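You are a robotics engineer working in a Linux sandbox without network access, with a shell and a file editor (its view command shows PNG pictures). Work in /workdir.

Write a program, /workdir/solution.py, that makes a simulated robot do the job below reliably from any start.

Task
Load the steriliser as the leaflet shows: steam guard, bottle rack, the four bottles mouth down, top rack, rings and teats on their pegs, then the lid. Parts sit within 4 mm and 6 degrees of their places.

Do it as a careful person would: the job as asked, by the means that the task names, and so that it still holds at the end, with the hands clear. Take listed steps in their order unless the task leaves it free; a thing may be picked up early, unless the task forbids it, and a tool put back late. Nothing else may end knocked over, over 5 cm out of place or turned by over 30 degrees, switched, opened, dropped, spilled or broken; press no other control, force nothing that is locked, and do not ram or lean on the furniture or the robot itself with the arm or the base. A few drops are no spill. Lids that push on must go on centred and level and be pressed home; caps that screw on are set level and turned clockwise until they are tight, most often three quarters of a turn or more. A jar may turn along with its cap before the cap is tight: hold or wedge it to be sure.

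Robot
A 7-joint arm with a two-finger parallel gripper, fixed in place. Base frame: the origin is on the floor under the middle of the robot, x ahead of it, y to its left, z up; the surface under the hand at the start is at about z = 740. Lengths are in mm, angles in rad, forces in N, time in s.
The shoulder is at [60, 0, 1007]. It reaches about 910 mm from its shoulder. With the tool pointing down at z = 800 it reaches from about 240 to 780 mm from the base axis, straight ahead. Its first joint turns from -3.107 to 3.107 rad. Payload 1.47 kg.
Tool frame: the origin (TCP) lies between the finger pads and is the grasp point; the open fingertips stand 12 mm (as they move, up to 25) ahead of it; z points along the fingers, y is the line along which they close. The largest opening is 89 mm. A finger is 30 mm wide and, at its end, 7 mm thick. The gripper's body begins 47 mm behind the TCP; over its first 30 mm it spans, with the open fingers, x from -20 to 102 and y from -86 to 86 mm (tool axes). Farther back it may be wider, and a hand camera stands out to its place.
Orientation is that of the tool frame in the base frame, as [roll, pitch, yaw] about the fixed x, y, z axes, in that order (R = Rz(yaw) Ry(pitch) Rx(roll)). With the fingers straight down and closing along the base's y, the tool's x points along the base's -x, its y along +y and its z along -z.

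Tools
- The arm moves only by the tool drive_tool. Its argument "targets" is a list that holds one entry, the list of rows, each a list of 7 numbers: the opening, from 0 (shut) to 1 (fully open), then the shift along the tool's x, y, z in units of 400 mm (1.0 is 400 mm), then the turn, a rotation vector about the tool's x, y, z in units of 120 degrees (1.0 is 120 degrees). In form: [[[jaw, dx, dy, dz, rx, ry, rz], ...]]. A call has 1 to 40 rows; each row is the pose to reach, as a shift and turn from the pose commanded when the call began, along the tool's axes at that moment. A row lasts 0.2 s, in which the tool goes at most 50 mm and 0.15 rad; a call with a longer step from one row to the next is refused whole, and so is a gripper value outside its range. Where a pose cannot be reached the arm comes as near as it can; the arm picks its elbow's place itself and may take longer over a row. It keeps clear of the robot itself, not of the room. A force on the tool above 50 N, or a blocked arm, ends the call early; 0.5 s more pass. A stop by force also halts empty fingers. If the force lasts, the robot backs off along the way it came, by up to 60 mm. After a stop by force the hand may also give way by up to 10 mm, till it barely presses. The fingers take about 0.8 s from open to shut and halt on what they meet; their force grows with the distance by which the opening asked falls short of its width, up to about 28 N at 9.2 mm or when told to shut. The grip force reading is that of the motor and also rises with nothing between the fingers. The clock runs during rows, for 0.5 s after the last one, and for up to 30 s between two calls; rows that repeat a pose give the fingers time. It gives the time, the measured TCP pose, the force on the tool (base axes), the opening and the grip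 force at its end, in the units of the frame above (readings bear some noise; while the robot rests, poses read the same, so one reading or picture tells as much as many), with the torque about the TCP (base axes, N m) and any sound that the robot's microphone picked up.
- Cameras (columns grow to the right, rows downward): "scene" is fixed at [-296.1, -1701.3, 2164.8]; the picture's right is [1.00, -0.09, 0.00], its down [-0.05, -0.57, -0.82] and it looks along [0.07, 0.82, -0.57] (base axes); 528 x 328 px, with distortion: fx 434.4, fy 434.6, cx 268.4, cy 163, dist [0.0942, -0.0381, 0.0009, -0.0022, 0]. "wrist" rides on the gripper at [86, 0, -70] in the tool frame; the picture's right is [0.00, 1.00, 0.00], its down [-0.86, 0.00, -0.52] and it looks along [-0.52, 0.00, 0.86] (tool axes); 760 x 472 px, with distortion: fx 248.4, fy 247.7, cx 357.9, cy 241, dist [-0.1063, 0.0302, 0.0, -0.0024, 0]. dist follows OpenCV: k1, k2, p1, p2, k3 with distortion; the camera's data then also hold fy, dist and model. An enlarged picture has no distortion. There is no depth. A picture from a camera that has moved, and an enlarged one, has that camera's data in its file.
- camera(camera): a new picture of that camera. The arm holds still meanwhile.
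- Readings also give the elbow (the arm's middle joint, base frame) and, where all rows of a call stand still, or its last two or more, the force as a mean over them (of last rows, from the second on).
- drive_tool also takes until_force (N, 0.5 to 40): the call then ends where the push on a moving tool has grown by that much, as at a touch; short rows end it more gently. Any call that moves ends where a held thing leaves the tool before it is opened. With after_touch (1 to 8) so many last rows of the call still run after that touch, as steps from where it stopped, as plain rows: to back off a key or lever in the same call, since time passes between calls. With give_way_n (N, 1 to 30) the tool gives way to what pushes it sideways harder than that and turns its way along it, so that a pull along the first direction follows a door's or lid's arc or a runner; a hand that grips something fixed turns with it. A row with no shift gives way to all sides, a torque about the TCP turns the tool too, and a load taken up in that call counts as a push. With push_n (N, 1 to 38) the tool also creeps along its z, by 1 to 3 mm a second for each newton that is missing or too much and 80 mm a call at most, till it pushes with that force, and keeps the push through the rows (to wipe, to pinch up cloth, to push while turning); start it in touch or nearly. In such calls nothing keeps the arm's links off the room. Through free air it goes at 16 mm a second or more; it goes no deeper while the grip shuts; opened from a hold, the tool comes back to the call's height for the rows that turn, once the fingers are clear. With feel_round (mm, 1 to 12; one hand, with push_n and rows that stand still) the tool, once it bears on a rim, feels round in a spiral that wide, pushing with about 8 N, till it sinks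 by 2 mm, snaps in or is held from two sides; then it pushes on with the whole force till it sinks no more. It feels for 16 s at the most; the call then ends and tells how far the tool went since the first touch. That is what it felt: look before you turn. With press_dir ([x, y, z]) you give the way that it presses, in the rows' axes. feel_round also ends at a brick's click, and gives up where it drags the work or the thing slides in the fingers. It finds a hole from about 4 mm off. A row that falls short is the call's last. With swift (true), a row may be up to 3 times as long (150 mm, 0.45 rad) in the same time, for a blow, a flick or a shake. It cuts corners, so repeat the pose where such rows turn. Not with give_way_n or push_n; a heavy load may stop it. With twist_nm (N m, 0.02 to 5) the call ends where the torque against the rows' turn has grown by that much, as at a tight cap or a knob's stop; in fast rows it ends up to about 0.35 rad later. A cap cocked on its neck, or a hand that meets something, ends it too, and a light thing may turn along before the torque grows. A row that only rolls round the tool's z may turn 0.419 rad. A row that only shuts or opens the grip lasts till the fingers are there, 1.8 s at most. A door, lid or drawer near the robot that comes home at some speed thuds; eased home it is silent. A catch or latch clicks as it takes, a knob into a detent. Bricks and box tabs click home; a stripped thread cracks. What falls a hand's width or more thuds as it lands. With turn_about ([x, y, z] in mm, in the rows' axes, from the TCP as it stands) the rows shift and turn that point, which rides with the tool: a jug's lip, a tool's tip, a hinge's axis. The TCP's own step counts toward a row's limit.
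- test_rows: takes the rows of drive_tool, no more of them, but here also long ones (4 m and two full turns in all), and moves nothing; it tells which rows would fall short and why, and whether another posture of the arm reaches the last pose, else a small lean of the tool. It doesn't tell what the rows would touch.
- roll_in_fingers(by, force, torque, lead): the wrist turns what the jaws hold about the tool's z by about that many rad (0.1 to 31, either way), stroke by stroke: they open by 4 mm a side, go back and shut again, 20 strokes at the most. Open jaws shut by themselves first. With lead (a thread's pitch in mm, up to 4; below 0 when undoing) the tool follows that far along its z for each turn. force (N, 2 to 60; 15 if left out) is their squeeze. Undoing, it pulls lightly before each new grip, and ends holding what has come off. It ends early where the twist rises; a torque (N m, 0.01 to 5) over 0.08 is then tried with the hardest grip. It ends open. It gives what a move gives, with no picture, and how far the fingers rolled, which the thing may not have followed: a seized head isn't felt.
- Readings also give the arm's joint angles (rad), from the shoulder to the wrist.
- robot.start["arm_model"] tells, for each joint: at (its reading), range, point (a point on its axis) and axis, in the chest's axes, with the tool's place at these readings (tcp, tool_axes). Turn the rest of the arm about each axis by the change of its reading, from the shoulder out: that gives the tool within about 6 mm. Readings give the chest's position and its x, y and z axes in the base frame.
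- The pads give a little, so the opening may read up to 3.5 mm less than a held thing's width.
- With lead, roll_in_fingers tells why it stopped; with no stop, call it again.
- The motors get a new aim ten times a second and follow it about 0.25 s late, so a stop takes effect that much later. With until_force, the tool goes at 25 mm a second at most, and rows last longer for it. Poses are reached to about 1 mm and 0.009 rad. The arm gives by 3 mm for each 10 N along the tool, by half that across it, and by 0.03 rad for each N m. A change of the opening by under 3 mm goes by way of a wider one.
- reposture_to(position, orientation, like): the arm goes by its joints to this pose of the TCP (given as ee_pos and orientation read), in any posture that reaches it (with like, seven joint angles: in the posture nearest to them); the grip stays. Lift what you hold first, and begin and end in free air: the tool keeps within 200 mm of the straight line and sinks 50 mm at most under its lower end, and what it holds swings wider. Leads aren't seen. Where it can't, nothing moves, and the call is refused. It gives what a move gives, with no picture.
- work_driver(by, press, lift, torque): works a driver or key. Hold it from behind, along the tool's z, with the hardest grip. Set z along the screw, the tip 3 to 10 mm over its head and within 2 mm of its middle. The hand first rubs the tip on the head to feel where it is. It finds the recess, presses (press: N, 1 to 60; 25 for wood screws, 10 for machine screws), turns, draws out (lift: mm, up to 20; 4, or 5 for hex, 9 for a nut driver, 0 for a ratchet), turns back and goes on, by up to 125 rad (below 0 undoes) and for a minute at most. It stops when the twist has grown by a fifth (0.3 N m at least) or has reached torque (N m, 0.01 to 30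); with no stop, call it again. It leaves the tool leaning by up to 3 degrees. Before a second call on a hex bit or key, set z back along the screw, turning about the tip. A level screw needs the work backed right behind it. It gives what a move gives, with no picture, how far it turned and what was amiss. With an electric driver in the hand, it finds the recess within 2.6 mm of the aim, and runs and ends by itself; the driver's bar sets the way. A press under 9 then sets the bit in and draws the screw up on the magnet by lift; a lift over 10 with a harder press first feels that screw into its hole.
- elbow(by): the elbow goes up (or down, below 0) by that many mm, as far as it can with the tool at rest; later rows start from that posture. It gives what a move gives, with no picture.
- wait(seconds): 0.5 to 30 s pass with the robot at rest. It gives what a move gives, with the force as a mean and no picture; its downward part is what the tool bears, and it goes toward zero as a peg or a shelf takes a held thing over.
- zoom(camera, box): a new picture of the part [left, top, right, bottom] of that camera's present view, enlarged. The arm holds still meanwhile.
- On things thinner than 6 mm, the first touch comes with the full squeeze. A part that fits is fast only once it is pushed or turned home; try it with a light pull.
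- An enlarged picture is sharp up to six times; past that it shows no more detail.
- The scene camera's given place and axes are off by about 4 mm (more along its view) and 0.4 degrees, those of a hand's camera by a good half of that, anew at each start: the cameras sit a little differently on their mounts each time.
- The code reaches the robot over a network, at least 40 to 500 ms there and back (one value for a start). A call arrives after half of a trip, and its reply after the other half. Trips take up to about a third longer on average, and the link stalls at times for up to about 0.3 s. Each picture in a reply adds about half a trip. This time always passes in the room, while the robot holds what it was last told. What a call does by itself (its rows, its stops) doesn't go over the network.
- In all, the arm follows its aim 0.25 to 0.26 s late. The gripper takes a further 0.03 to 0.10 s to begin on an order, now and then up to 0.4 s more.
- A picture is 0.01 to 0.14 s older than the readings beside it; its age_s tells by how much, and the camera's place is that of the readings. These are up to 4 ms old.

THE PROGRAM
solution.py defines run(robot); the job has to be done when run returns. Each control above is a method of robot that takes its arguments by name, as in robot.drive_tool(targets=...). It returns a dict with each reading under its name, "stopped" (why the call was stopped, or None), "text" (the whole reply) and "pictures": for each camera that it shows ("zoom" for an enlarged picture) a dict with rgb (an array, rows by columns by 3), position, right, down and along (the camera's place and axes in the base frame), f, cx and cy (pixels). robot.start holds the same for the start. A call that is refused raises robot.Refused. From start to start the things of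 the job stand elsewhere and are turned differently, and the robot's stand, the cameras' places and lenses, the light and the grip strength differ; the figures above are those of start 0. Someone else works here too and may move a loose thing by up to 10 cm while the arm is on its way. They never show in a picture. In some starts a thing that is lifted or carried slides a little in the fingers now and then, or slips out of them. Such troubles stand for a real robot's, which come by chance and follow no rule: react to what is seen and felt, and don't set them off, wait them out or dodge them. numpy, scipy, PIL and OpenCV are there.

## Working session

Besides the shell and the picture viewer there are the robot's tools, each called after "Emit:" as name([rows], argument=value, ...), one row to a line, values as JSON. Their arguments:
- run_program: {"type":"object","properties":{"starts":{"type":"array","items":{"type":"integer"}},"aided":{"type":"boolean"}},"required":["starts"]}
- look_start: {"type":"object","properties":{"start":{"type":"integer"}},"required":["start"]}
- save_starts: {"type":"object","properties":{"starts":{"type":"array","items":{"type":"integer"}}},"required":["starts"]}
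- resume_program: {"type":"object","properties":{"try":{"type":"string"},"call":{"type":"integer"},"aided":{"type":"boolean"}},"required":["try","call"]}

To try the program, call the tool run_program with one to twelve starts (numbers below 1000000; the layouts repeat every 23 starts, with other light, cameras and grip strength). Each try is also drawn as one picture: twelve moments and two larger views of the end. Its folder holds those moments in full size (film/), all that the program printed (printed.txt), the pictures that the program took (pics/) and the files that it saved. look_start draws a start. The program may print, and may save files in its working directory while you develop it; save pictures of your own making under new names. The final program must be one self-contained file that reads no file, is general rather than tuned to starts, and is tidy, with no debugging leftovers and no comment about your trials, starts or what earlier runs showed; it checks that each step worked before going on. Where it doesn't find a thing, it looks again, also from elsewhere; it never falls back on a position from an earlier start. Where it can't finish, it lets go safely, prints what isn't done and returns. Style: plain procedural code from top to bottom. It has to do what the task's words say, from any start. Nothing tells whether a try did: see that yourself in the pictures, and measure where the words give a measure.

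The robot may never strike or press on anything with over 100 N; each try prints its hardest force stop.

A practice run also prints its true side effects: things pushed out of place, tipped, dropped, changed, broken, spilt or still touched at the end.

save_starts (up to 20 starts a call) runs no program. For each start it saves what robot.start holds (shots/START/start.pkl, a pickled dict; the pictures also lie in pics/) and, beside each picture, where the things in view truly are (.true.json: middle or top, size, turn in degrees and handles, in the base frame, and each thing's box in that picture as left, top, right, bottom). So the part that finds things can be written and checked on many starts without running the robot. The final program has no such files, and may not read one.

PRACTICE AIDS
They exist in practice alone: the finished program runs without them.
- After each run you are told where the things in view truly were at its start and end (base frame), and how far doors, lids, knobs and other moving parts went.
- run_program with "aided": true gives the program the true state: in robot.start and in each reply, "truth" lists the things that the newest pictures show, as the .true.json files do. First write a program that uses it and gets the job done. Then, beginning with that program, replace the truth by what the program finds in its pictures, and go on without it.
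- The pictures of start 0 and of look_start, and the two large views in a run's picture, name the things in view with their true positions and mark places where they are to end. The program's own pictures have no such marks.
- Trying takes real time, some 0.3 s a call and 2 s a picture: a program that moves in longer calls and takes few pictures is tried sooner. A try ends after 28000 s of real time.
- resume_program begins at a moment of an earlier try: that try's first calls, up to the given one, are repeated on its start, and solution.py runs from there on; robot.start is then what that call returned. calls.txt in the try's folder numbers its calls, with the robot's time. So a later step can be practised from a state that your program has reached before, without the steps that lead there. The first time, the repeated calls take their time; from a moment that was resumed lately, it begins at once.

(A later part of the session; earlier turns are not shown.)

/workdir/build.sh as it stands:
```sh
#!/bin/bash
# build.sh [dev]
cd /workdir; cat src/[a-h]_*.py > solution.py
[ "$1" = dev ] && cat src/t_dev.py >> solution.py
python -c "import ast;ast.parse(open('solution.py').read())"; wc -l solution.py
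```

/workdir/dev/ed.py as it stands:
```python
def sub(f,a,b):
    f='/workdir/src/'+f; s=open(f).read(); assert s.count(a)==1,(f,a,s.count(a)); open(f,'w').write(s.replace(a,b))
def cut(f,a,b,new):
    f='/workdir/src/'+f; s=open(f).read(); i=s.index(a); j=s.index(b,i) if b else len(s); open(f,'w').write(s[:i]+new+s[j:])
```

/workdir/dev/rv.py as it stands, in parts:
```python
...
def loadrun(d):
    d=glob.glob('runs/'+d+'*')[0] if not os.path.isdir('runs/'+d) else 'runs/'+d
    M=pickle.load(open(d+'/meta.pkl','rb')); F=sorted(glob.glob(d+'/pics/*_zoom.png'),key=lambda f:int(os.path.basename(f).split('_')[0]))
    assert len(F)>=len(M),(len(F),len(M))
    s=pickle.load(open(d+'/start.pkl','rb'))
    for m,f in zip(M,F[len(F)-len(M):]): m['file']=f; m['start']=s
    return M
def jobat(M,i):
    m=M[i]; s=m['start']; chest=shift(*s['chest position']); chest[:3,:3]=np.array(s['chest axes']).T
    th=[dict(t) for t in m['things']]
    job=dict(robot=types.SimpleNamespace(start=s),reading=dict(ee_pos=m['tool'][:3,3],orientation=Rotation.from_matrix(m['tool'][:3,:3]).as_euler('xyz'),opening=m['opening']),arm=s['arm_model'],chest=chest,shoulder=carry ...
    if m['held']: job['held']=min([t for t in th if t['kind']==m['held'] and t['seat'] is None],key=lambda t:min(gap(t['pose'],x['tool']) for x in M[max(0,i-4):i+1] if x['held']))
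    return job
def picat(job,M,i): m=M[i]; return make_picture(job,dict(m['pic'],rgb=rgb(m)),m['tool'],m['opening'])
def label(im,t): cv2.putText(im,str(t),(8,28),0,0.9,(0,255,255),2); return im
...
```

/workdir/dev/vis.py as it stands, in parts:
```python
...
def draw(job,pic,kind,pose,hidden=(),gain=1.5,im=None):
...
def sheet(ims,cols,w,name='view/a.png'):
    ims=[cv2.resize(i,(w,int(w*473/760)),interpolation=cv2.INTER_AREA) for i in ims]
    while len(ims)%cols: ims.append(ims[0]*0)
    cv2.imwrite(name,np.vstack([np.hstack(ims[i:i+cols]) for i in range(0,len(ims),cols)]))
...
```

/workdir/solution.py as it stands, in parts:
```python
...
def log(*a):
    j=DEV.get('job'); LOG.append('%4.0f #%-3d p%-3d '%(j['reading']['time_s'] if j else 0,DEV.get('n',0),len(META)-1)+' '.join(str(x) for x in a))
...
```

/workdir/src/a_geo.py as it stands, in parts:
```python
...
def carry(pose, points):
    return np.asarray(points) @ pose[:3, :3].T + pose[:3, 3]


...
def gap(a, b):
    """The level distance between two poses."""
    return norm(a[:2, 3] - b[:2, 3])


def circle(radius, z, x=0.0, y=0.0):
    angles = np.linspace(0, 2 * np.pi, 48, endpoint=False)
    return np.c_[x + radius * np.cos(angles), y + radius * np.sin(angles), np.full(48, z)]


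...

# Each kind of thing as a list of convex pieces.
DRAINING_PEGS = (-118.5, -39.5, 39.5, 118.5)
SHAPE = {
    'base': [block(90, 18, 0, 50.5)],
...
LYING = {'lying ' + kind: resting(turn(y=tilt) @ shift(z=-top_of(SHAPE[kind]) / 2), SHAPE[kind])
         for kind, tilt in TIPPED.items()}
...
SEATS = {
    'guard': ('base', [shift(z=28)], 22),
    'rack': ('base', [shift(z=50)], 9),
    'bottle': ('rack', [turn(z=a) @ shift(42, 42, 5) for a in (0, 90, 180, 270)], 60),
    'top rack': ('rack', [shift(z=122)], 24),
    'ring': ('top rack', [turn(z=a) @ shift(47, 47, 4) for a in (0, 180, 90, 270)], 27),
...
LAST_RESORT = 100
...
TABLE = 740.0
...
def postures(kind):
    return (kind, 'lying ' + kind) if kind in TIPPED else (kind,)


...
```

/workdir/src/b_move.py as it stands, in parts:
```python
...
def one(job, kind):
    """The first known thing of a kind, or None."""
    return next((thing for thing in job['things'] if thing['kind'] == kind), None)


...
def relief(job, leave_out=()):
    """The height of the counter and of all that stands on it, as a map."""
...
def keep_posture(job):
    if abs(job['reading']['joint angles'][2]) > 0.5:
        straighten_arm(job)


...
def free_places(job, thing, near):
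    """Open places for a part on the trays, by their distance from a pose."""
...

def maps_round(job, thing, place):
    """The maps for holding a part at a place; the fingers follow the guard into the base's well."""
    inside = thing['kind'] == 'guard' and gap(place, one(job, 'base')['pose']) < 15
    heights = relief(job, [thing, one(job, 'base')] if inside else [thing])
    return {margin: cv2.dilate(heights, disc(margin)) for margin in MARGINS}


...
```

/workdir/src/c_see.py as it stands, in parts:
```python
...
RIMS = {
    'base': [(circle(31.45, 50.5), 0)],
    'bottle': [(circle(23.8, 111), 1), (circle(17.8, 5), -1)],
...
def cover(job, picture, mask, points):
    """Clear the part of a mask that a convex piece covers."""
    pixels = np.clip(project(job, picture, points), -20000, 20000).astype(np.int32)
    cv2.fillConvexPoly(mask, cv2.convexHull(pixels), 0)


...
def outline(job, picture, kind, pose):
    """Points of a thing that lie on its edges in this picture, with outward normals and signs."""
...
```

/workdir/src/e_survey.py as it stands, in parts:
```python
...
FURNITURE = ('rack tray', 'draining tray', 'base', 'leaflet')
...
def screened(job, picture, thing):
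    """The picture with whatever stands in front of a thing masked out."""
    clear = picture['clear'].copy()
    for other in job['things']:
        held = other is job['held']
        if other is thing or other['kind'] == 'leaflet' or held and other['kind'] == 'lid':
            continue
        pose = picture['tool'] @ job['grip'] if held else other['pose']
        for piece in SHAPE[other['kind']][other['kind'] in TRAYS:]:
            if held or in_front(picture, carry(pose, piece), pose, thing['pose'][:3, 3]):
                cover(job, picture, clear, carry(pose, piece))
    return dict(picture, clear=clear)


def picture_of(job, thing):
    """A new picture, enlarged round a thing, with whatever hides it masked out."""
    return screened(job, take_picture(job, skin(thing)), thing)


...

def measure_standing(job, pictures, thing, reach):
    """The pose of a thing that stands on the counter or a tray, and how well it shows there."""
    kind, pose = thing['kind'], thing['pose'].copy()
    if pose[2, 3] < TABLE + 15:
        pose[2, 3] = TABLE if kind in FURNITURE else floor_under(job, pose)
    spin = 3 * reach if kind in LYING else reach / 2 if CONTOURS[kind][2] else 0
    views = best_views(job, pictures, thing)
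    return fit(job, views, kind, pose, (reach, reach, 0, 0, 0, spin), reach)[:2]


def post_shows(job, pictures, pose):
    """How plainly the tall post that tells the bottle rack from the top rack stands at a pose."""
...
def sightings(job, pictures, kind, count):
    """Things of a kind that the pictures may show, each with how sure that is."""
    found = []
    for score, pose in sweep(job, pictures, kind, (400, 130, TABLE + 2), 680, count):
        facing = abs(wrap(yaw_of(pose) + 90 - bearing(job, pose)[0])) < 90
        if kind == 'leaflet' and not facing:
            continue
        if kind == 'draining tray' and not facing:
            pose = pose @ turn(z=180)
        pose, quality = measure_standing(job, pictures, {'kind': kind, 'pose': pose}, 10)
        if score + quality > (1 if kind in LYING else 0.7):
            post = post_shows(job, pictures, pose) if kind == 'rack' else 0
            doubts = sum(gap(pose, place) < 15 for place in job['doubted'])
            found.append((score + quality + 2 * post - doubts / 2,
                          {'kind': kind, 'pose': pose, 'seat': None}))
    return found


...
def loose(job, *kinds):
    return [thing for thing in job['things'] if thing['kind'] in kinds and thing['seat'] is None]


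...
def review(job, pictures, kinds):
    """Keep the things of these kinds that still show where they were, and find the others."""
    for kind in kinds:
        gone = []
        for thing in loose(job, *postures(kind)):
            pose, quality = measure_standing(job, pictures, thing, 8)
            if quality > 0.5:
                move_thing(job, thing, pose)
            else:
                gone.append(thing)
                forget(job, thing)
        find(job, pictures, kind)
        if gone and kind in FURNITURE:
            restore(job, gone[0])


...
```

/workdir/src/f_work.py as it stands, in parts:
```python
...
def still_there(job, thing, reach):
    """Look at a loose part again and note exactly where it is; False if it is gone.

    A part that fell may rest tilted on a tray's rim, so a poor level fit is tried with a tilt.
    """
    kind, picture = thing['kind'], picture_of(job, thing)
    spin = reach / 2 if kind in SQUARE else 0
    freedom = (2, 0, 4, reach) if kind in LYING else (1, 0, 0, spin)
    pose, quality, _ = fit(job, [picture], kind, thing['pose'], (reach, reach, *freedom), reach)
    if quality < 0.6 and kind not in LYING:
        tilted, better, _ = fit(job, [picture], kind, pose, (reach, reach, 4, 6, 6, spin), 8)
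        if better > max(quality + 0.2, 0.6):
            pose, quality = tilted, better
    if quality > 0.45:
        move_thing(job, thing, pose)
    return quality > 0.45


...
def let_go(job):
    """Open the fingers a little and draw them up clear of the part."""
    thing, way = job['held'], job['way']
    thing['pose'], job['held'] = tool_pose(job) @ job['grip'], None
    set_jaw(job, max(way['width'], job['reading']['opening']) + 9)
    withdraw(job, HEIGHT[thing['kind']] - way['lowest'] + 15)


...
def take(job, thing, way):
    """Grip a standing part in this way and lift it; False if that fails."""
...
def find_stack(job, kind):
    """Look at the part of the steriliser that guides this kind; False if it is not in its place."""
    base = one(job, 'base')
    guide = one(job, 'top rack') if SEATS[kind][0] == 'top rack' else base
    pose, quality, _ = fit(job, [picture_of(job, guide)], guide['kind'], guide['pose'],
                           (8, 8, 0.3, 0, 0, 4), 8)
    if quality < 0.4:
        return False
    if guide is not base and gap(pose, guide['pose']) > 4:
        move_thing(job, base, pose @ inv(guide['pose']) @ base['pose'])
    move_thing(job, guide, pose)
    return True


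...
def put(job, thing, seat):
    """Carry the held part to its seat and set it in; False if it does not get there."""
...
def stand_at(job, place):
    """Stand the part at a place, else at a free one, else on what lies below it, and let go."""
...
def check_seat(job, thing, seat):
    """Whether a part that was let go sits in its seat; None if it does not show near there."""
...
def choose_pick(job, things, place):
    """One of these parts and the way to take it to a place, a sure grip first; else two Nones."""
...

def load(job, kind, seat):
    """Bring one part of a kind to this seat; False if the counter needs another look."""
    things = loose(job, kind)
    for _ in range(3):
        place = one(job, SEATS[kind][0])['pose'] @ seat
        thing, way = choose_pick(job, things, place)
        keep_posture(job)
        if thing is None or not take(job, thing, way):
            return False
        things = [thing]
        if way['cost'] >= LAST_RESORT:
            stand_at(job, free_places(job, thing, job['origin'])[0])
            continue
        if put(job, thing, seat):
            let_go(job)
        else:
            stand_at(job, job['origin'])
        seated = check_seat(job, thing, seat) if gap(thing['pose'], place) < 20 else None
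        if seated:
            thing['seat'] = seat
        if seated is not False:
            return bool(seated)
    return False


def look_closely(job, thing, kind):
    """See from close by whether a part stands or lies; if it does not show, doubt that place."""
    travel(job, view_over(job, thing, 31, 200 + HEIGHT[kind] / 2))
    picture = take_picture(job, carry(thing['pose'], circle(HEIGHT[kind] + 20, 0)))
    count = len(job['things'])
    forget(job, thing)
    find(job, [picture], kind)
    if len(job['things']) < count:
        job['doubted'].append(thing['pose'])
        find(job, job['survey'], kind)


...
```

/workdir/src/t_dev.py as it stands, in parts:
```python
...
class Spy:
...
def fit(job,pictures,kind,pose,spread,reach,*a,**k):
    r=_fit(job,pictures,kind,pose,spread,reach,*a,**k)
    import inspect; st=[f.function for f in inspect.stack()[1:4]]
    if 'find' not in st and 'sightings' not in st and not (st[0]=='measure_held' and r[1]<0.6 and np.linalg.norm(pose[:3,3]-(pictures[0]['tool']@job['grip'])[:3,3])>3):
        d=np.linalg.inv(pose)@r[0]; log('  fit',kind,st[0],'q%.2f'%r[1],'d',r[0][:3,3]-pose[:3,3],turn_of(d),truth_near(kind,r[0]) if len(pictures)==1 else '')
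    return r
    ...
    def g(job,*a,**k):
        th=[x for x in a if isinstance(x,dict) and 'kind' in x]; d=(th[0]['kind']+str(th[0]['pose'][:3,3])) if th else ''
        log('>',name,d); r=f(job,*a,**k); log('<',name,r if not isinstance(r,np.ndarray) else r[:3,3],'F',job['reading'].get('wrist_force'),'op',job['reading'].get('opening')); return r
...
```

```bash
cd /workdir/dev; export OMP_NUM_THREADS=1; python - <<'EOF'
from ed import *
sub('f_work.py','''    pose, quality, _ = fit(job, [picture_of(job, guide)], guide['kind'], guide['pose'],
                           (8, 8, 0.3, 0, 0, 4), 8)
''','''    picture, spread = picture_of(job, guide), (8, 8, 0.3, 0, 0, 4)
    fits = [fit(job, [picture], guide['kind'], guide['pose'], spread, reach) for reach in (2, 8)]
    pose, quality, _ = max(fits, key=lambda result: result[1])
''')
cut('f_work.py','def load(job','def look_closely(','''def load(job, kind, seat):
    """Bring one part of a kind to this seat; False if the counter needs another look."""
    things = loose(job, kind)
    for _ in range(4):
        place = one(job, SEATS[kind][0])['pose'] @ seat
        there = [thing for thing in things if gap(thing['pose'], place) < 20]
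        seated = check_seat(job, there[0], seat) if there else False
        if seated:
            there[0]['seat'] = seat
            return True
        if seated is None:
            return False
        thing, way = choose_pick(job, there or things, place)
        keep_posture(job)
        if thing is None or not take(job, thing, way):
            return False
        things = [thing]
        if way['cost'] >= LAST_RESORT:
            stand_at(job, free_places(job, thing, job['origin'])[0])
        elif put(job, thing, seat):
            let_go(job)
        else:
            stand_at(job, job['origin'])
            if gap(thing['pose'], place) >= 20:
                return False
    return False


''')
sub('f_work.py','''        for thing in loose(job, *postures(kind)):
            look_closely(job, thing, kind)
''','''        for thing in loose(job, *postures(kind)):
            if standing_low(thing['pose']):
                look_closely(job, thing, kind)
''')
sub('e_survey.py','''def measure_standing(''','''def standing_low(pose):
    """Whether a pose is on the counter or a tray, and not up on the steriliser."""
    return pose[2, 3] < TABLE + 15


def measure_standing(''')
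sub('e_survey.py','''    if pose[2, 3] < TABLE + 15:
''','''    if standing_low(pose):
''')
sub('e_survey.py','''        pose, quality = measure_standing(job, pictures, {'kind': kind, 'pose': pose}, 10)
        if score + quality > (1 if kind in LYING else 0.7):
            post = post_shows(job, pictures, pose) if kind == 'rack' else 0
            doubts = sum(gap(pose, place) < 15 for place in job['doubted'])
            found.append((score + quality + 2 * post - doubts / 2,
                          {'kind': kind, 'pose': pose, 'seat': None}))
''','''        if kind not in FURNITURE and all(gap(pose, other['pose']) > 550 for other in furniture):
            continue
        pose, quality = measure_standing(job, pictures, {'kind': kind, 'pose': pose}, 10)
        score += quality - 0.3 * sum(gap(pose, place) < 15 for place in job['doubted'])
        if score > (1 if kind in LYING else 0.7):
            post = post_shows(job, pictures, pose) if kind == 'rack' else 0
            found.append((score + 2 * post, {'kind': kind, 'pose': pose, 'seat': None}))
''')
sub('e_survey.py','''    """Things of a kind that the pictures may show, each with how sure that is."""
    found = []
''','''    """Things of a kind that the pictures may show on the counter, each with how sure that is."""
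    found, furniture = [], loose(job, *FURNITURE[:3])
''')
EOF
cd ..; awk 'length>100' src/[a-f]_*.py; grep -n " is False\| is True\|is not False\|is not True" src/[a-f]*.py; ./build.sh dev; cat src/t_drop.py src/t_drop_all.py src/t_tip.py; grep -H -E "check_seat (False|None)|(put|take) False|STOP|SHORT" runs/036_start15[1-9]/log.txt runs/036_start16[1-5]/log.txt | cut -c1-160
```

```text
1531 solution.py


# ================================================================ dev: drop parts on purpose
import random
def drop(job, rnd):
    th=job['held']; T=tool_pose(job); base=one(job,'base')['pose']
    goal=raised(job,shift(*(base[:3,3]-T[:3,3])*[1,1,0])@shift(z=150)@T)
    poses=route(job,cv2.dilate(relief(job),disc(20)),moving_points(job),T,goal)[0]
    pts=[T]; 
    for p in poses:
        n=int(distance(pts[-1],p)/30)+1; a=pts[-1]
        pts+=[blend(a,p,(k+1)/n) for k in range(n)]
    k=rnd.randint(2,7); back=inv(T); pts=pts[1:k+4]
    rows=[[0.0 if i<k else min(1,(job['way']['width']+12)/WIDEST),*(back@s)[:3,3]/400,*turn_of(back@s)/120] for i,s in enumerate(pts)]
    job['reading']=job['robot'].drive_tool(targets=[np.array(rows).tolist()]); set_jaw(job,0); rest(job)
    log('DROP',th['kind'],'from',job['origin'][:3,3],'at',(pts[min(k,len(pts)-1)]@job['grip'])[:3,3])
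def load_all(job):
    straighten_arm(job); take_stock(job); rnd=random.Random(int(job['reading']['time_s']*10))
    for kind in ('teat','ring','bottle'):
        for th in loose(job,kind):
            way=plan_pick(job,th,th['pose']); keep_posture(job)
            if way and take(job,th,way):
                drop(job,rnd); job['held']=None; forget(job,th); job['jaw']=WIDEST; o=job['origin']
                travel(job,raised(job,aimed(o[:3,3],bearing(job,o)[0],20,330))); take_picture(job)
                log('LAND',[(t['centre'],t['tilt']) for t in DEV['truth'] if NAMES.get(t['name'])==kind and t['tilt']>3])
    take_stock(job)


# ================================================================ dev: tip parts on purpose, then recover
import random
_load=load; TODO={'bottle':1,'ring':0,'teat':1}
def tip(job,kind,rnd):
    for th in rnd.sample(loose(job,kind),len(loose(job,kind))):
        width,lowest,opening,_,_=GRIPS[kind][0]; maps=maps_round(job,th,th['pose'])
        hold=shift(z=lowest+6.5*0.866)@attitude(0,60)@shift(8,0,-lead(width))
        start=best_stance(job,maps,kind,th['pose'],hold,(width,opening),120)[1]
        if start is None or abs(wrap(yaw_of(start)-bearing(job,start)[0]))>70: continue
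        places=free_places(job,th,th['pose']); L=LYING['lying '+kind]
        for _ in range(200):
            spot=th['pose'] if rnd.random()<0.5 else rnd.choice(places); a=rnd.uniform(0,360)
            G=shift(*spot[:3,3])@turn(z=a)@resting(turn(y=90),SHAPE[kind])@hold
            G=shift(z=max(0,sunk(maps[6],carry(G,np.vstack([hand_points(width),hand_points(width+20)])))+1))@G
            pts=carry(G@inv(hold),np.vstack(SHAPE[kind]))
            if pts[:,2].min()-spot[2,3]<8 and sunk(maps[6],pts)<1 and abs(wrap(yaw_of(G)-bearing(job,G)[0]))<165 and arm_is_free(job,maps[13],G) and in_reach(job,shift(z=180)@G) and bearing(job,G)[1]>340: break
        else: continue
        keep_posture(job); travel(job,shift(z=150)@start)
        if take(job,th,dict(hold=hold,width=width,lowest=lowest,opening=opening,pose=start)):
            follow(job,[shift(z=120)@tool_pose(job)]); travel(job,shift(z=180)@G); follow(job,[shift(z=8)@G],20); follow(job,[G],2); set_jaw(job,width+20); rest(job); job['held']=None; follow(job,[shift(z=150)@G],15); job['jaw']=WIDEST
            log('TIP',kind,G[:3,3],'twist',wrap(yaw_of(G)-bearing(job,G)[0])); th['pose']=shift(z=100)@th['pose']; return True
        return False
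def load(job,kind,seat):
    rnd=DEV.setdefault('rnd',random.Random(int(job['reading']['time_s']*10)))
    if TODO.get(kind) and (rnd.random()<0.4 or len(loose(job,kind))<=2):
        if tip(job,kind,rnd): TODO[kind]-=1; return False
        log('NO TIP',kind)
    return _load(job,kind,seat)
runs/036_start151/log.txt:  96 #53  p14  < take False F [-0.2, -0.1, 0.4] op 88.7
runs/036_start159/log.txt: 622 #461 p92  < take False F [1.1, -1.0, -0.5] op 44.0
```

```bash
cd /workdir; cat > src/t_retake.py <<'EOF'


# ================================================================ dev: reject one seat check per kind
_check_seat=check_seat; SEEN={}
def check_seat(job,thing,seat):
    k=thing['kind']; r=_check_seat(job,thing,seat); SEEN[k]=SEEN.get(k,0)+1
    if r and SEEN[k]==(4 if len(SEATS[k][1])>1 else 1): log('REJECT',k); return np.False_
    return r
EOF
./build.sh dev; cat src/t_retake.py >> solution.py
```

```text
1531 solution.py
```

Emit:
run_program(starts=[160,162,157], aided=true)

```text
start 160: the program ran to its end; ended at 507 s after 278 calls; force stops 0; side effects: none; picture: runs/037_start160/film.png
truly, at the start (base frame, mm): steriliser base middle [450.0, 352.0, 769.0], turned -41.0 degrees; steam guard middle [405.0, 523.0, 753.0], turned 114.0 degrees; bottle rack middle [234.0, 428.0, 817.0], turned -45.0 degrees; top rack middle [110.0, 552.0, 761.0], turned -45.0 degrees; steriliser lid middle [250.0, 674.0, 848.0], turned -45.0 degrees; washed bottle middle [715.0, 324.0, 796.0], turned -71.0 degrees; washed ring middle [445.0, 105.0, 750.0], turned 79.0 degrees; washed teat middle [646.0, 70.0, 762.0], turned -100.0 degrees; washed bottle middle [555.0, 228.0, 800.0], turned 72.0 degrees; washed ring middle [701.0,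 1.0, 754.0], turned 142.0 degrees; washed teat middle [771.0, 71.0, 762.0], turned -145.0 degrees; washed bottle middle [701.0, 166.0, 800.0], turned 111.0 degrees; washed ring middle [564.0, 470.0, 750.0], turned 152.0 degrees; washed teat middle [828.0, 11.0, 758.0], turned -115.0 degrees; washed bottle middle [876.0, 178.0, 796.0], turned -79.0 degrees; washed ring middle [503.0, 44.0, 750.0], turned 123.0 degrees
truly, at the end (base frame, mm): steriliser base middle [394.0, 278.0, 769.0], turned -42.0 degrees; steam guard middle [394.0, 278.0, 777.0], turned 171.0 degrees; bottle rack middle [234.0, 428.0, 817.0], turned -45.0 degrees; top rack middle [110.0, 552.0, 761.0], turned -45.0 degrees; steriliser lid middle [250.0, 674.0, 848.0], turned -45.0 degrees; washed bottle middle [715.0, 324.0, 796.0], turned -71.0 degrees; washed ring middle [445.0, 105.0, 750.0], turned 79.0 degrees; washed teat middle [646.0, 70.0, 762.0], turned -100.0 degrees; washed bottle middle [555.0, 228.0, 800.0], turned 72.0 degrees; washed ring middle [701.0, 1.0, 754.0], turned 142.0 degrees; washed teat middle [771.0, 71.0, 762.0], turned -145.0 degrees; washed bottle middle [701.0, 166.0, 800.0], turned 111.0 degrees; washed ring middle [564.0, 470.0, 750.0], turned 152.0 degrees; washed teat middle [828.0, 11.0, 758.0], turned -115.0 degrees; washed bottle middle [876.0, 178.0, 796.0], turned -79.0 degrees; washed ring middle [503.0, 44.0, 750.0], turned 123.0 degrees
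Not done: guard (0 of 1 loaded)
Not done: rack (0 of 1 loaded)
Not done: bottle (0 of 4 loaded)
Not done: top rack (0 of 1 loaded)
Not done: ring (0 of 4 loaded)
Not done: teat (0 of 4 loaded)
Not done: lid (0 of 1 loaded)

start 162: the program ran to its end; ended at 1173 s after 925 calls; force stops 0; side effects: none; picture: runs/037_start162/film.png
truly, at the start (base frame, mm): steriliser base middle [660.0, 161.0, 769.0], turned 100.0 degrees; steam guard middle [608.0, 364.0, 753.0], turned 86.0 degrees; bottle rack middle [468.0, 387.0, 817.0], turned -90.0 degrees; top rack middle [468.0, 563.0, 761.0], turned -90.0 degrees; steriliser lid middle [653.0, 550.0, 848.0], turned -90.0 degrees; washed bottle middle [410.0, 101.0, 796.0], turned -25.0 degrees; washed ring middle [393.0, 189.0, 750.0], turned -35.0 degrees; washed teat middle [575.0, -121.0, 762.0], turned -22.0 degrees; washed bottle middle [385.0, -5.0, 796.0], turned -16.0 degrees; washed ring middle [482.0, -89.0, 754.0], turned -130.0 degrees; washed bottle middle [382.0, -274.0, 796.0], turned -63.0 degrees; washed ring middle [751.0, -64.0, 750.0], turned -67.0 degrees; washed teat middle [797.0, -268.0, 758.0], turned 83.0 degrees; washed bottle middle [601.0, -350.0, 796.0], turned 112.0 degrees; washed ring middle [484.0, -367.0, 750.0], turned -145.0 degrees; washed teat middle [571.0, -41.0, 762.0], turned 3.0 degrees
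truly, at the end (base frame, mm): steriliser base middle [660.0, 161.0, 769.0], turned 100.0 degrees; bottle rack middle [659.0, 161.0, 863.0], turned -80.0 degrees; top rack middle [660.0, 161.0, 929.0], turned -170.0 degrees; steriliser lid middle [661.0, 163.0, 894.0], turned -80.0 degrees; washed bottle middle [610.0, 194.0, 851.0], turned -45.0 degrees; washed ring middle [697.0, 216.0, 926.0], turned -103.0 degrees; washed teat middle [606.0, 151.0, 934.0], turned -88.0 degrees; washed bottle middle [708.0, 128.0, 851.0], turned 25.0 degrees; washed ring middle [622.0, 107.0, 926.0], turned -72.0 degrees; washed teat middle [713.0, 171.0, 934.0], turned 76.0 degrees; washed bottle middle [625.0, 113.0, 851.0], turned 37.0 degrees; washed ring middle [714.0, 123.0, 926.0], turned -38.0 degrees; washed teat middle [650.0, 215.0, 934.0], turned 123.0 degrees; washed ring middle [605.0, 199.0, 926.0], turned -56.0 degrees; washed teat middle [670.0, 106.0, 934.0], turned 21.0 degrees

start 157: the program ran to its end; ended at 380 s after 266 calls; force stops 0; side effects: none; picture: runs/037_start157/film.png
truly, at the start (base frame, mm): steriliser base middle [332.0, 360.0, 769.0], turned 65.0 degrees; steam guard middle [302.0, 631.0, 753.0], turned 33.0 degrees; bottle rack middle [128.0, 463.0, 817.0], turned -45.0 degrees; top rack middle [4.0, 588.0, 761.0], turned -45.0 degrees; steriliser lid middle [144.0, 709.0, 848.0], turned -45.0 degrees; washed bottle middle [214.0, 233.0, 796.0], turned 170.0 degrees; washed ring middle [433.0, 498.0, 750.0], turned -106.0 degrees; washed bottle middle [410.0, 70.0, 796.0], turned -108.0 degrees; washed ring middle [455.0, 8.0, 750.0], turned 34.0 degrees; washed bottle middle [560.0, 388.0, 796.0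], turned 109.0 degrees; washed ring middle [681.0, -7.0, 750.0], turned -75.0 degrees; washed bottle middle [512.0, 86.0, 800.0], turned 120.0 degrees; washed ring middle [455.0, 150.0, 754.0], turned -8.0 degrees; washed teat middle [484.0, 224.0, 762.0], turned -40.0 degrees; rack tray middle [134.0, 594.0, 746.0], turned -45.0 degrees
truly, at the end (base frame, mm): steriliser base middle [332.0, 360.0, 769.0], turned 65.0 degrees; steam guard middle [332.0, 361.0, 777.0], turned 38.0 degrees; bottle rack middle [128.0, 463.0, 817.0], turned -45.0 degrees; top rack middle [4.0, 588.0, 761.0], turned -45.0 degrees; steriliser lid middle [144.0, 709.0, 848.0], turned -45.0 degrees; washed bottle middle [214.0, 233.0, 796.0], turned 170.0 degrees; washed ring middle [433.0, 498.0, 750.0], turned -106.0 degrees; washed teat middle [444.0, 257.0, 762.0], turned -22.0 degrees; washed bottle middle [410.0, 70.0, 796.0], turned -108.0 degrees; washed ring middle [455.0, 8.0, 750.0], turned 34.0 degrees; washed teat middle [629.0, 311.0, 758.0], turned -15.0 degrees; washed bottle middle [560.0, 388.0, 796.0], turned 109.0 degrees; washed ring middle [681.0, -7.0, 750.0], turned -75.0 degrees; washed teat middle [761.0, 65.0, 758.0], turned 165.0 degrees; washed bottle middle [512.0, 86.0, 800.0], turned 120.0 degrees; washed ring middle [455.0, 150.0, 754.0], turned -8.0 degrees
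Not done: guard (0 of 1 loaded)
Not done: rack (0 of 1 loaded)
Not done: bottle (0 of 4 loaded)
Not done: top rack (0 of 1 loaded)
Not done: ring (0 of 4 loaded)
Not done: teat (0 of 4 loaded)
Not done: lid (0 of 1 loaded)
```

```bash
cd /workdir; for n in 160 157; do grep -v "  fit .* measure_standing" runs/037_start$n/log.txt | cut -c1-170 | sed -n '6,62p'; echo; done
```

```text
 101 #49  p13  < calibrate True F [0.0, -1.1, 0.1] op 88.8
 101 #49  p13  < take_stock None F [0.0, -1.1, 0.1] op 88.8
 101 #49  p13  > take guard[404.9 523.  744. ]
 115 #52  p14    fit guard still_there q0.97 d [ 0.3 -0.   0.2] [0. 0. 0.] true[-0.2  0.1 -0.7] tilt 0
 119 #55  p15    fit guard still_there q0.99 d [-0.1  0.1 -0. ] [0. 0. 0.] true[-0.1 -0.  -0.7] tilt 0
 124 #59  p16    fit guard still_there q0.91 d [ 0.2 -0.1  0.3] [0. 0. 0.] true[-0.2  0.1 -1. ] tilt 0
 131 #64  p17    fit guard measure_held q1.00 d [ 0.2  0.1 -0.3] [-0.   0.5  0. ] true[-0.7  0.1 -0.4] tilt 0
 131 #64  p17  < take True F [0.5, -0.2, 0.3] op 13.5
 131 #64  p17  > put guard[404.3 522.5 769.1]
 136 #67  p18    fit base find_stack q0.15 d [-1.6 -0.6 -0. ] [0.  0.  0.7] true[-54.9 -72.9   3.6] tilt 0
 136 #67  p18    fit base find_stack q0.21 d [3.7 0.5 0. ] [0.  0.  3.3] true[-60.2 -74.1   3.6] tilt 0
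 136 #67  p18  < put False F [-0.6, 0.4, -0.9] op 13.5
 136 #67  p18  > stand_at 
 140 #68  p18  > lower 
 146 #70  p18  < lower -0.38935489869504636 F [0.5, -0.8, 0.1] op 13.5
 146 #70  p18  > let_go 
 148 #72  p18  < let_go None F [0.1, 0.4, -0.8] op 22.3
 148 #72  p18  < stand_at None F [0.1, 0.4, -0.8] op 22.3
 148 #72  p18  > take_stock 
 148 #72  p18  > straighten_arm 
 156 #74  p18  < straighten_arm None F [0.0, -0.6, -0.8] op 88.8
 208 #104 p27  < take_stock None F [-0.7, -0.6, -0.5] op 88.8
 208 #104 p27  > take guard[405.6 523.6 744. ]
 220 #108 p28    fit guard still_there q0.96 d [ 0.1 -0.4  0. ] [-0. -0. -0.] true[-0.8 -0.2 -0.5] tilt 0
 225 #111 p29    fit guard still_there q0.90 d [0.1 0.1 0.1] [-0. -0. -0.] true[-0.8 -0.3 -0.6] tilt 0
 235 #119 p30    fit guard still_there q0.91 d [0.  0.1 0.2] [-0. -0. -0.] true[-0.8 -0.3 -0.8] tilt 0
 248 #129 p31    fit guard measure_held q1.00 d [-0.6  0.1  0.1] [-0.2  0.5 -0. ] true[-0.8 -0.3  0.2] tilt 0
 248 #129 p31  < take True F [0.2, -0.3, 0.6] op 14.2
 248 #129 p31  > put guard[405.5 522.  769.3]
 253 #132 p32    fit base find_stack q0.99 d [-0.   0.1 -0.1] [0. 0. 0.] true[ 0.1 -0.   3.8] tilt 0
 253 #132 p32    fit base find_stack q0.99 d [-0.   0.1 -0.1] [0. 0. 0.] true[ 0.1 -0.   3.8] tilt 0
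 257 #135 p33    fit guard measure_held q1.00 d [-0.2 -0.1 -0. ] [ 0.1 -0.6 -0. ] true[ 0.4 -0.7  0.4] tilt 1
 262 #139 p33  > lower 
 269 #142 p33  < lower -0.004253708170722348 F [-0.2, 1.2, 3.8] op 14.2
 269 #142 p33  < put True F [-0.2, 1.2, 3.8] op 14.2
 269 #142 p33  > let_go 
 272 #144 p33  < let_go None F [-0.8, -0.2, -0.3] op 23.6
 272 #144 p33  > check_seat guard[393.9 278.8 768. ]
 275 #147 p34    fit guard check_seat q0.99 d [ 0.3 -0.7  0. ] [0. 0. 0.] true[-0.2 -0.1 -0.5] tilt 0
 275 #147 p34    fit guard check_seat q1.00 d [ 0.2 -0.6  0.9] [ 0.3  0.3 -0. ] true[-0.2 -0.2 -1.4] tilt 0
 275 #147 p34  < check_seat True F [0.7, 0.9, -0.7] op 88.8
 275 #147 p34  REJECT guard
 275 #147 p34  > take guard[394.2 278.1 768. ]
 280 #150 p35    fit guard still_there q0.59 d [ 0.  -0.2 -0.2] [0. 0. 0.] true[-0.2  0.2 -0.3] tilt 0
 280 #150 p35    fit guard still_there q0.73 d [-4.9 -4.3 -4.8] [-1.7 -8.5 -0. ] true[5.7 5.4 4.7] tilt 0
 284 #153 p36    fit guard still_there q0.45 d [0.2 0.3 0.1] [0. 0. 0.] true[-0.4 -0.1 -0.4] tilt 0
 284 #153 p36    fit guard still_there q0.46 d [ 0.1 -0.   0.3] [ 0.4 -0.8  0. ] true[-0.5  0.  -0.7] tilt 0
 286 #154 p36  < take False F [0.0, -0.2, 0.0] op 44.3
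 286 #154 p36  > take_stock 
 334 #185 p45  < take_stock None F [-0.2, 0.0, 0.6] op 88.7
 334 #185 p45  > take_stock 
 385 #214 p54  < take_stock None F [0.3, 0.9, -0.5] op 88.7
 385 #214 p54  > take_stock 
 440 #245 p63  < take_stock None F [-0.7, -0.5, 0.6] op 88.7
 440 #245 p63  > take_stock 
 480 #266 p69  > straighten_arm 
 485 #268 p69  < straighten_arm None F [-0.6, -0.6, 0.3] op 88.7

  51 #35  p8   > calibrate 
  81 #46  p11  > straighten_arm 
  85 #48  p11  < straighten_arm None F [-0.2, 0.3, 1.0] op 88.9
  93 #54  p13    fit base calibrate q1.00 d [ 2.4  1.2 -0.2] [0.  0.  0.1] 
  93 #54  p13  < calibrate True F [0.1, -0.6, 0.2] op 88.9
  93 #54  p13  < take_stock None F [0.1, -0.6, 0.2] op 88.9
  93 #54  p13  > take guard[301.  631.5 744. ]
 104 #57  p14    fit guard still_there q0.97 d [1.2 0.2 0. ] [0. 0. 0.] true[-0.2 -0.7 -0.5] tilt 0
 107 #60  p15    fit guard still_there q0.96 d [-0.2  0.   0. ] [0. 0. 0.] true[-0.  -0.8 -0.5] tilt 0
 114 #68  p16    fit guard still_there q0.97 d [0.  0.1 0.1] [0. 0. 0.] true[-0.  -0.8 -0.6] tilt 0
 119 #73  p17    fit guard measure_held q1.00 d [-0.2 -0.1 -0.1] [-0.2  0.1 -0. ] true[ 0.1 -0.3 -0.2] tilt 0
 119 #73  p17  < take True F [-0.9, 0.7, -0.1] op 13.8
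 119 #73  p17  > put guard[302.2 631.5 768.5]
 124 #76  p18    fit base find_stack q0.97 d [-0.   0.2 -0.2] [0. 0. 0.] true[ 0.4 -0.1  4.1] tilt 0
 124 #76  p18    fit base find_stack q0.97 d [-0.   0.2 -0.2] [0. 0. 0.] true[ 0.4 -0.1  4.1] tilt 0
 126 #79  p19    fit guard measure_held q1.00 d [ 0.1 -0.1 -0.1] [ 0.3  0.1 -0. ] true[-0.3 -0.4  0.3] tilt 0
 131 #85  p19  > lower 
 135 #87  p19  < lower -0.1773111047734801 F [0.9, -0.5, 0.6] op 13.8
 135 #87  p19  < put True F [0.9, -0.5, 0.6] op 13.8
 135 #87  p19  > let_go 
 138 #89  p19  < let_go None F [0.1, 0.8, -0.3] op 22.8
 138 #89  p19  > check_seat guard[332.  360.9 767.6]
 141 #92  p20    fit guard check_seat q1.00 d [-0.3 -0.   0. ] [0. 0. 0.] true[ 0.3  0.1 -0.3] tilt 0
 141 #92  p20    fit guard check_seat q1.00 d [-0.3 -0.   0.2] [ 0.3  0.2 -0. ] true[ 0.2  0.1 -0.5] tilt 0
 141 #92  p20  < check_seat True F [0.3, 0.3, -0.8] op 88.8
 141 #92  p20  REJECT guard
 141 #92  p20  > take guard[331.7 360.9 767.8]
 145 #95  p21    fit guard still_there q0.57 d [-0.1  0.  -0. ] [0. 0. 0.] true[ 0.3  0.1 -0.2] tilt 0
 145 #95  p21    fit guard still_there q0.73 d [-2.9 -4.  -1.2] [ 9.5 -6.9  0. ] true[4.2 5.8 1.1] tilt 0
 147 #98  p22    fit guard still_there q0.44 d [0.4 0.2 0. ] [0. 0. 0.] true[-0.1 -0.1 -0.3] tilt 0
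 147 #98  p22    fit guard still_there q0.44 d [0.  0.  0.1] [ 0.1 -0.2  0. ] true[-0.  -0.2 -0.4] tilt 0
 149 #99  p22  < take False F [1.1, 0.3, 0.8] op 44.3
 149 #99  p22  > take_stock 
 173 #118 p28  > straighten_arm 
 176 #120 p28  < straighten_arm None F [0.5, 0.8, -0.6] op 88.8
 189 #129 p31  < take_stock None F [0.2, 0.6, 0.1] op 88.8
 189 #129 p31  > straighten_arm 
 196 #131 p31  < straighten_arm None F [-0.7, 0.4, 0.2] op 88.8
 196 #131 p31  > take_stock 
 220 #151 p37  > straighten_arm 
 223 #153 p37  < straighten_arm None F [0.3, -0.2, 0.6] op 88.8
 237 #163 p40  < take_stock None F [0.3, -0.3, -1.0] op 88.8
 237 #163 p40  > straighten_arm 
 243 #165 p40  < straighten_arm None F [-0.7, -0.9, -0.3] op 88.8
 243 #165 p40  > take_stock 
 269 #188 p46  > straighten_arm 
 272 #190 p46  < straighten_arm None F [0.5, -1.0, 0.4] op 88.8
 284 #199 p49  < take_stock None F [0.5, -0.2, -0.2] op 88.8
 284 #199 p49  > straighten_arm 
 291 #201 p49  < straighten_arm None F [0.7, -0.3, -0.5] op 88.8
 291 #201 p49  > take_stock 
 314 #220 p55  > straighten_arm 
 317 #222 p55  < straighten_arm None F [0.3, -0.4, 0.3] op 88.8
 330 #232 p58  < take_stock None F [0.2, 0.7, -0.3] op 88.8
 330 #232 p58  > straighten_arm 
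 337 #234 p58  < straighten_arm None F [-0.8, 0.5, 0.3] op 88.8
 337 #234 p58  > take_stock 
```

```bash
cd /workdir/dev; export OMP_NUM_THREADS=1; python - <<'EOF'
from ed import *
sub('b_move.py','''def maps_round(job, thing, place):
    """The maps for holding a part at a place; the fingers follow the guard into the base's well."""
    inside = thing['kind'] == 'guard' and gap(place, one(job, 'base')['pose']) < 15
    heights = relief(job, [thing, one(job, 'base')] if inside else [thing])
''','''def in_well(job, thing, place):
    return thing['kind'] == 'guard' and gap(place, one(job, 'base')['pose']) < 15


def maps_round(job, thing, place):
    """The maps for holding a part at a place; the fingers follow the guard into the base's well."""
    heights = relief(job, [thing, one(job, 'base')] if in_well(job, thing, place) else [thing])
''')
sub('e_survey.py','''    return dict(picture, clear=clear)
''','''    if in_well(job, thing, thing['pose']):
        wall = np.ones_like(clear)
        cover(job, picture, wall, carry(one(job, 'base')['pose'], WELL))
        clear[wall > 0] = 0
    return dict(picture, clear=clear)
''')
sub('c_see.py',"'base': [(circle(31.45, 50.5), 0)],","'base': [(WELL, 0)],")
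sub('a_geo.py',"DRAINING_PEGS = (-118.5, -39.5, 39.5, 118.5)\nSHAPE","SHAPE")
sub('a_geo.py',"# Each kind of thing as a list of convex pieces.\n","WELL = circle(31.45, 50.5)\nDRAINING_PEGS = (-118.5, -39.5, 39.5, 118.5)\n\n# Each kind of thing as a list of convex pieces.\n")
sub('f_work.py',"if quality < 0.6 and kind not in LYING:","if quality < 0.6 and kind not in LYING and standing_low(thing['pose']):")
EOF
cd ..; cat > dev/dbg.py <<'EOF'
from rv import *
ims=[]
for d,I,sv in (('037_start160',(34,35,36),range(37,46)),('037_start157',(20,21,22),range(23,32))):
    M=loadrun(d)
    for i in I:
        job=jobat(M,i); g=one(job,'guard'); pic=screened(job,picat(job,M,i),g); p,q,_=fit(job,[pic],'guard',g['pose'],(4,4,1,0,0,0),6); print(d,i,'%.2f'%q,p[:3,3]); ims.append(label(draw(job,pic,'guard',p,gain=1.1),i))
    job=jobat(M,sv[0]); P=[picat(job,M,i) for i in sv]; p,q=measure_standing(job,P,one(job,'guard'),8); print('survey %.2f'%q,p[:3,3])
sheet(ims,3,600)
import re
Q=[]
for d in sorted(glob.glob('runs/03[56]*')):
    M=loadrun(d[5:])
    for l in open(d+'/log.txt'):
        m=re.search(r' p(\d+) +fit guard check_seat q([\d.]+)',l)
        if m:
            i=int(m[1]); job=jobat(M,i); g=one(job,'guard'); pic=screened(job,picat(job,M,i),g); p,q,_=fit(job,[pic],'guard',g['pose'],(4,4,0,0,0,0),6); Q.append((float(m[2]),round(q,2),round(gap(p,one(job,'base')['pose']),1),len(outline(job,pic,'guard',p)[0]))); break
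print([tuple(map(float,q)) for q in Q])
EOF
python dev/dbg.py
```

```text
037_start160 34 1.00 [394.17 278.19 768.75]
037_start160 35 1.00 [394.19 277.83 767.75]
037_start160 36 0.98 [394.38 278.15 767.87]
survey 0.12 [395.05 278.71 767.75]
037_start157 20 1.00 [331.73 360.9  767.94]
037_start157 21 1.00 [331.65 360.88 767.69]
037_start157 22 1.00 [332.07 361.15 767.78]
survey 0.74 [330.63 368.18 767.72]
[(0.99, 0.99, 0.7, 240.0), (1.0, 1.0, 0.1, 240.0), (1.0, 1.0, 0.8, 240.0), (1.0, 1.0, 0.9, 240.0), (1.0, 1.0, 0.9, 240.0), (1.0, 1.0, 0.5, 240.0), (1.0, 1.0, 0.7, 240.0), (1.0, 1.0, 1.2, 240.0), (1.0, 1.0, 1.3, 240.0), (0.99, 1.0, 0.7, 240.0), (1.0, 1.0, 0.6, 240.0), (1.0, 1.0, 1.1, 240.0)]
```

View /workdir/view/a.png

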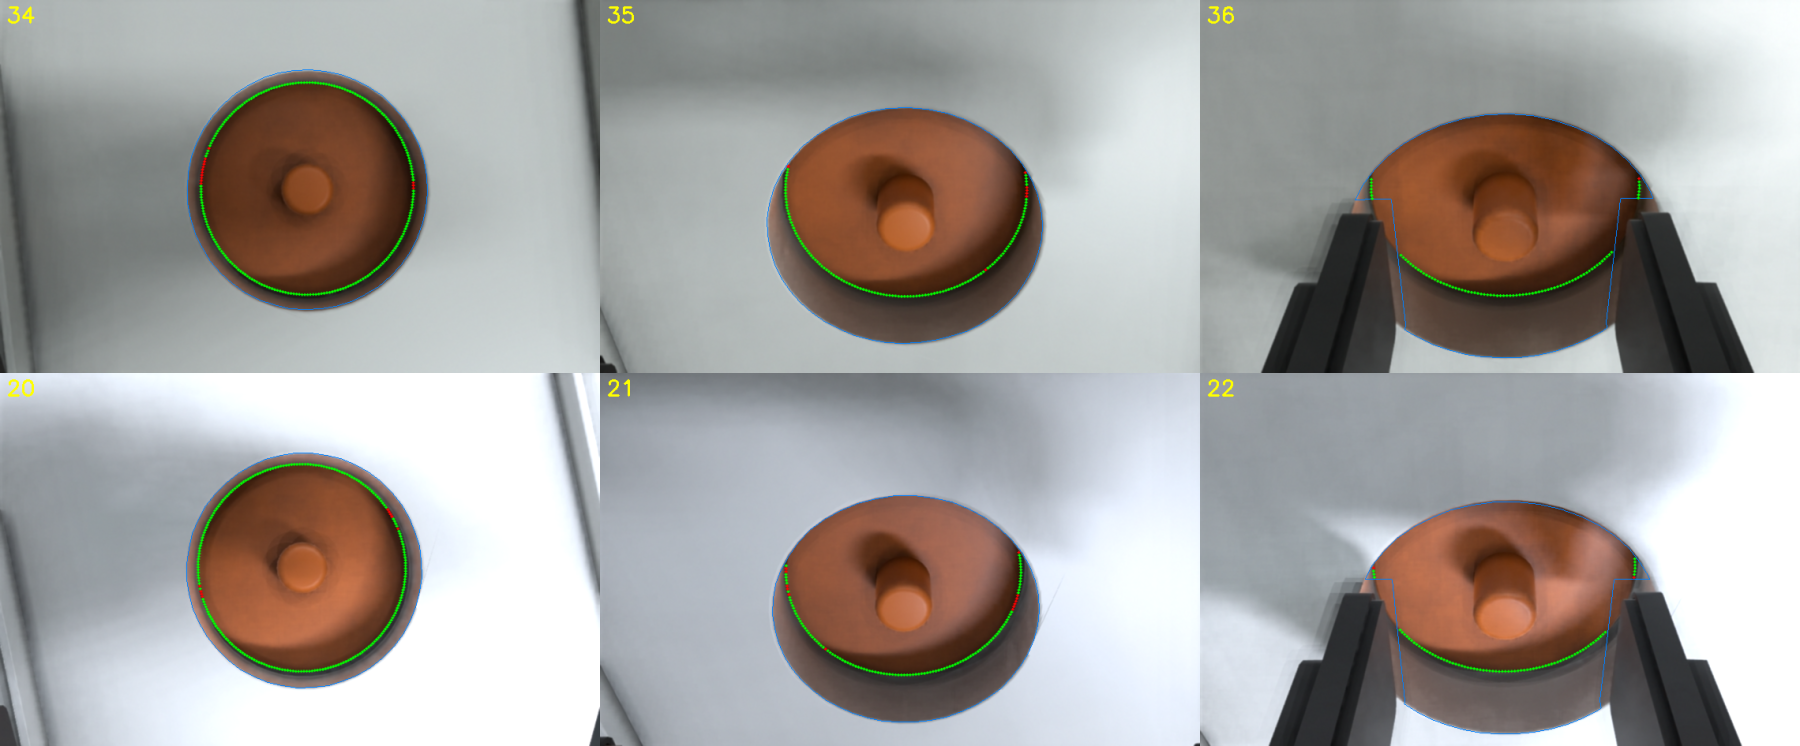

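```bash
cd /workdir; ./build.sh dev; cat src/t_retake.py >> solution.py; grep -E "REJECT|< (take|put|lower|check_seat)|STOP|SHORT" runs/037_start162/log.txt | grep -A4 REJECT | cut -c1-110
```

```text
1540 solution.py
 123 #82  p20  REJECT guard
 130 #89  p22  < take False F [-0.4, 0.0, 0.0] op 44.0
 162 #116 p31  < take_stock None F [-0.3, 0.4, -0.4] op 88.8
 170 #119 p32  < check_seat True F [0.2, -0.1, 0.6] op 88.8
 189 #138 p36  < take True F [-0.7, 0.4, -1.7] op 12.0
--
 208 #153 p39  REJECT rack
 223 #167 p43  < take True F [-0.7, -0.3, -1.3] op 12.0
 236 #180 p45  < lower 0.7628149767966761 F [0.6, -1.4, -1.2] op 12.0
 236 #180 p45  < put True F [0.6, -1.4, -1.2] op 12.0
 241 #185 p46  < check_seat True F [0.1, 0.1, 0.3] op 88.7
--
 426 #333 p74  REJECT bottle
 460 #359 p78  < take True F [-0.7, 0.0, -0.4] op 49.4
 478 #373 p80  < lower -0.1562065607781733 F [-0.5, 0.4, 2.2] op 49.4
 478 #373 p80  < put True F [-0.5, 0.4, 2.2] op 49.4
 482 #378 p81  < check_seat True F [0.1, -0.8, 0.8] op 88.8
--
 527 #415 p88  REJECT top rack
 550 #439 p92  < take True F [-0.3, 0.1, -2.0] op 22.0
 569 #454 p94  < lower 0.19738551538557658 F [0.5, -1.2, 2.2] op 22.0
 569 #454 p94  < put True F [0.5, -1.2, 2.2] op 22.0
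 574 #459 p95  < check_seat True F [-0.4, -1.1, 0.0] op 88.6
--
 737 #596 p123 REJECT ring
 765 #617 p127 < take True F [-0.9, 0.3, 0.1] op 47.9
 778 #631 p129 < lower 0.6064640079046058 F [0.2, -0.2, 0.1] op 47.9
 778 #631 p129 < put True F [0.2, -0.2, 0.1] op 47.9
 783 #636 p130 < check_seat True F [-0.6, 0.4, 0.1] op 88.9
--
1042 #830 p173 REJECT teat
1065 #846 p177 < take True F [-0.6, 0.3, 0.7] op 12.0
1075 #854 p179 < lower -0.4370668596950509 F [-0.8, 0.3, 0.1] op 12.0
1075 #854 p179 < put True F [-0.8, 0.3, 0.1] op 12.0
1080 #859 p180 < check_seat True F [1.0, -0.4, 0.0] op 88.7
--
1123 #887 p186 REJECT lid
1146 #908 p190 < take True F [-0.3, -0.2, -3.3] op 30.9
1165 #919 p191 < lower 0.10360073007393567 F [0.0, -1.5, -2.6] op 30.9
1165 #919 p191 < put True F [0.0, -1.5, -2.6] op 30.9
1170 #924 p192 < check_seat True F [0.5, 0.1, 0.6] op 88.4
```

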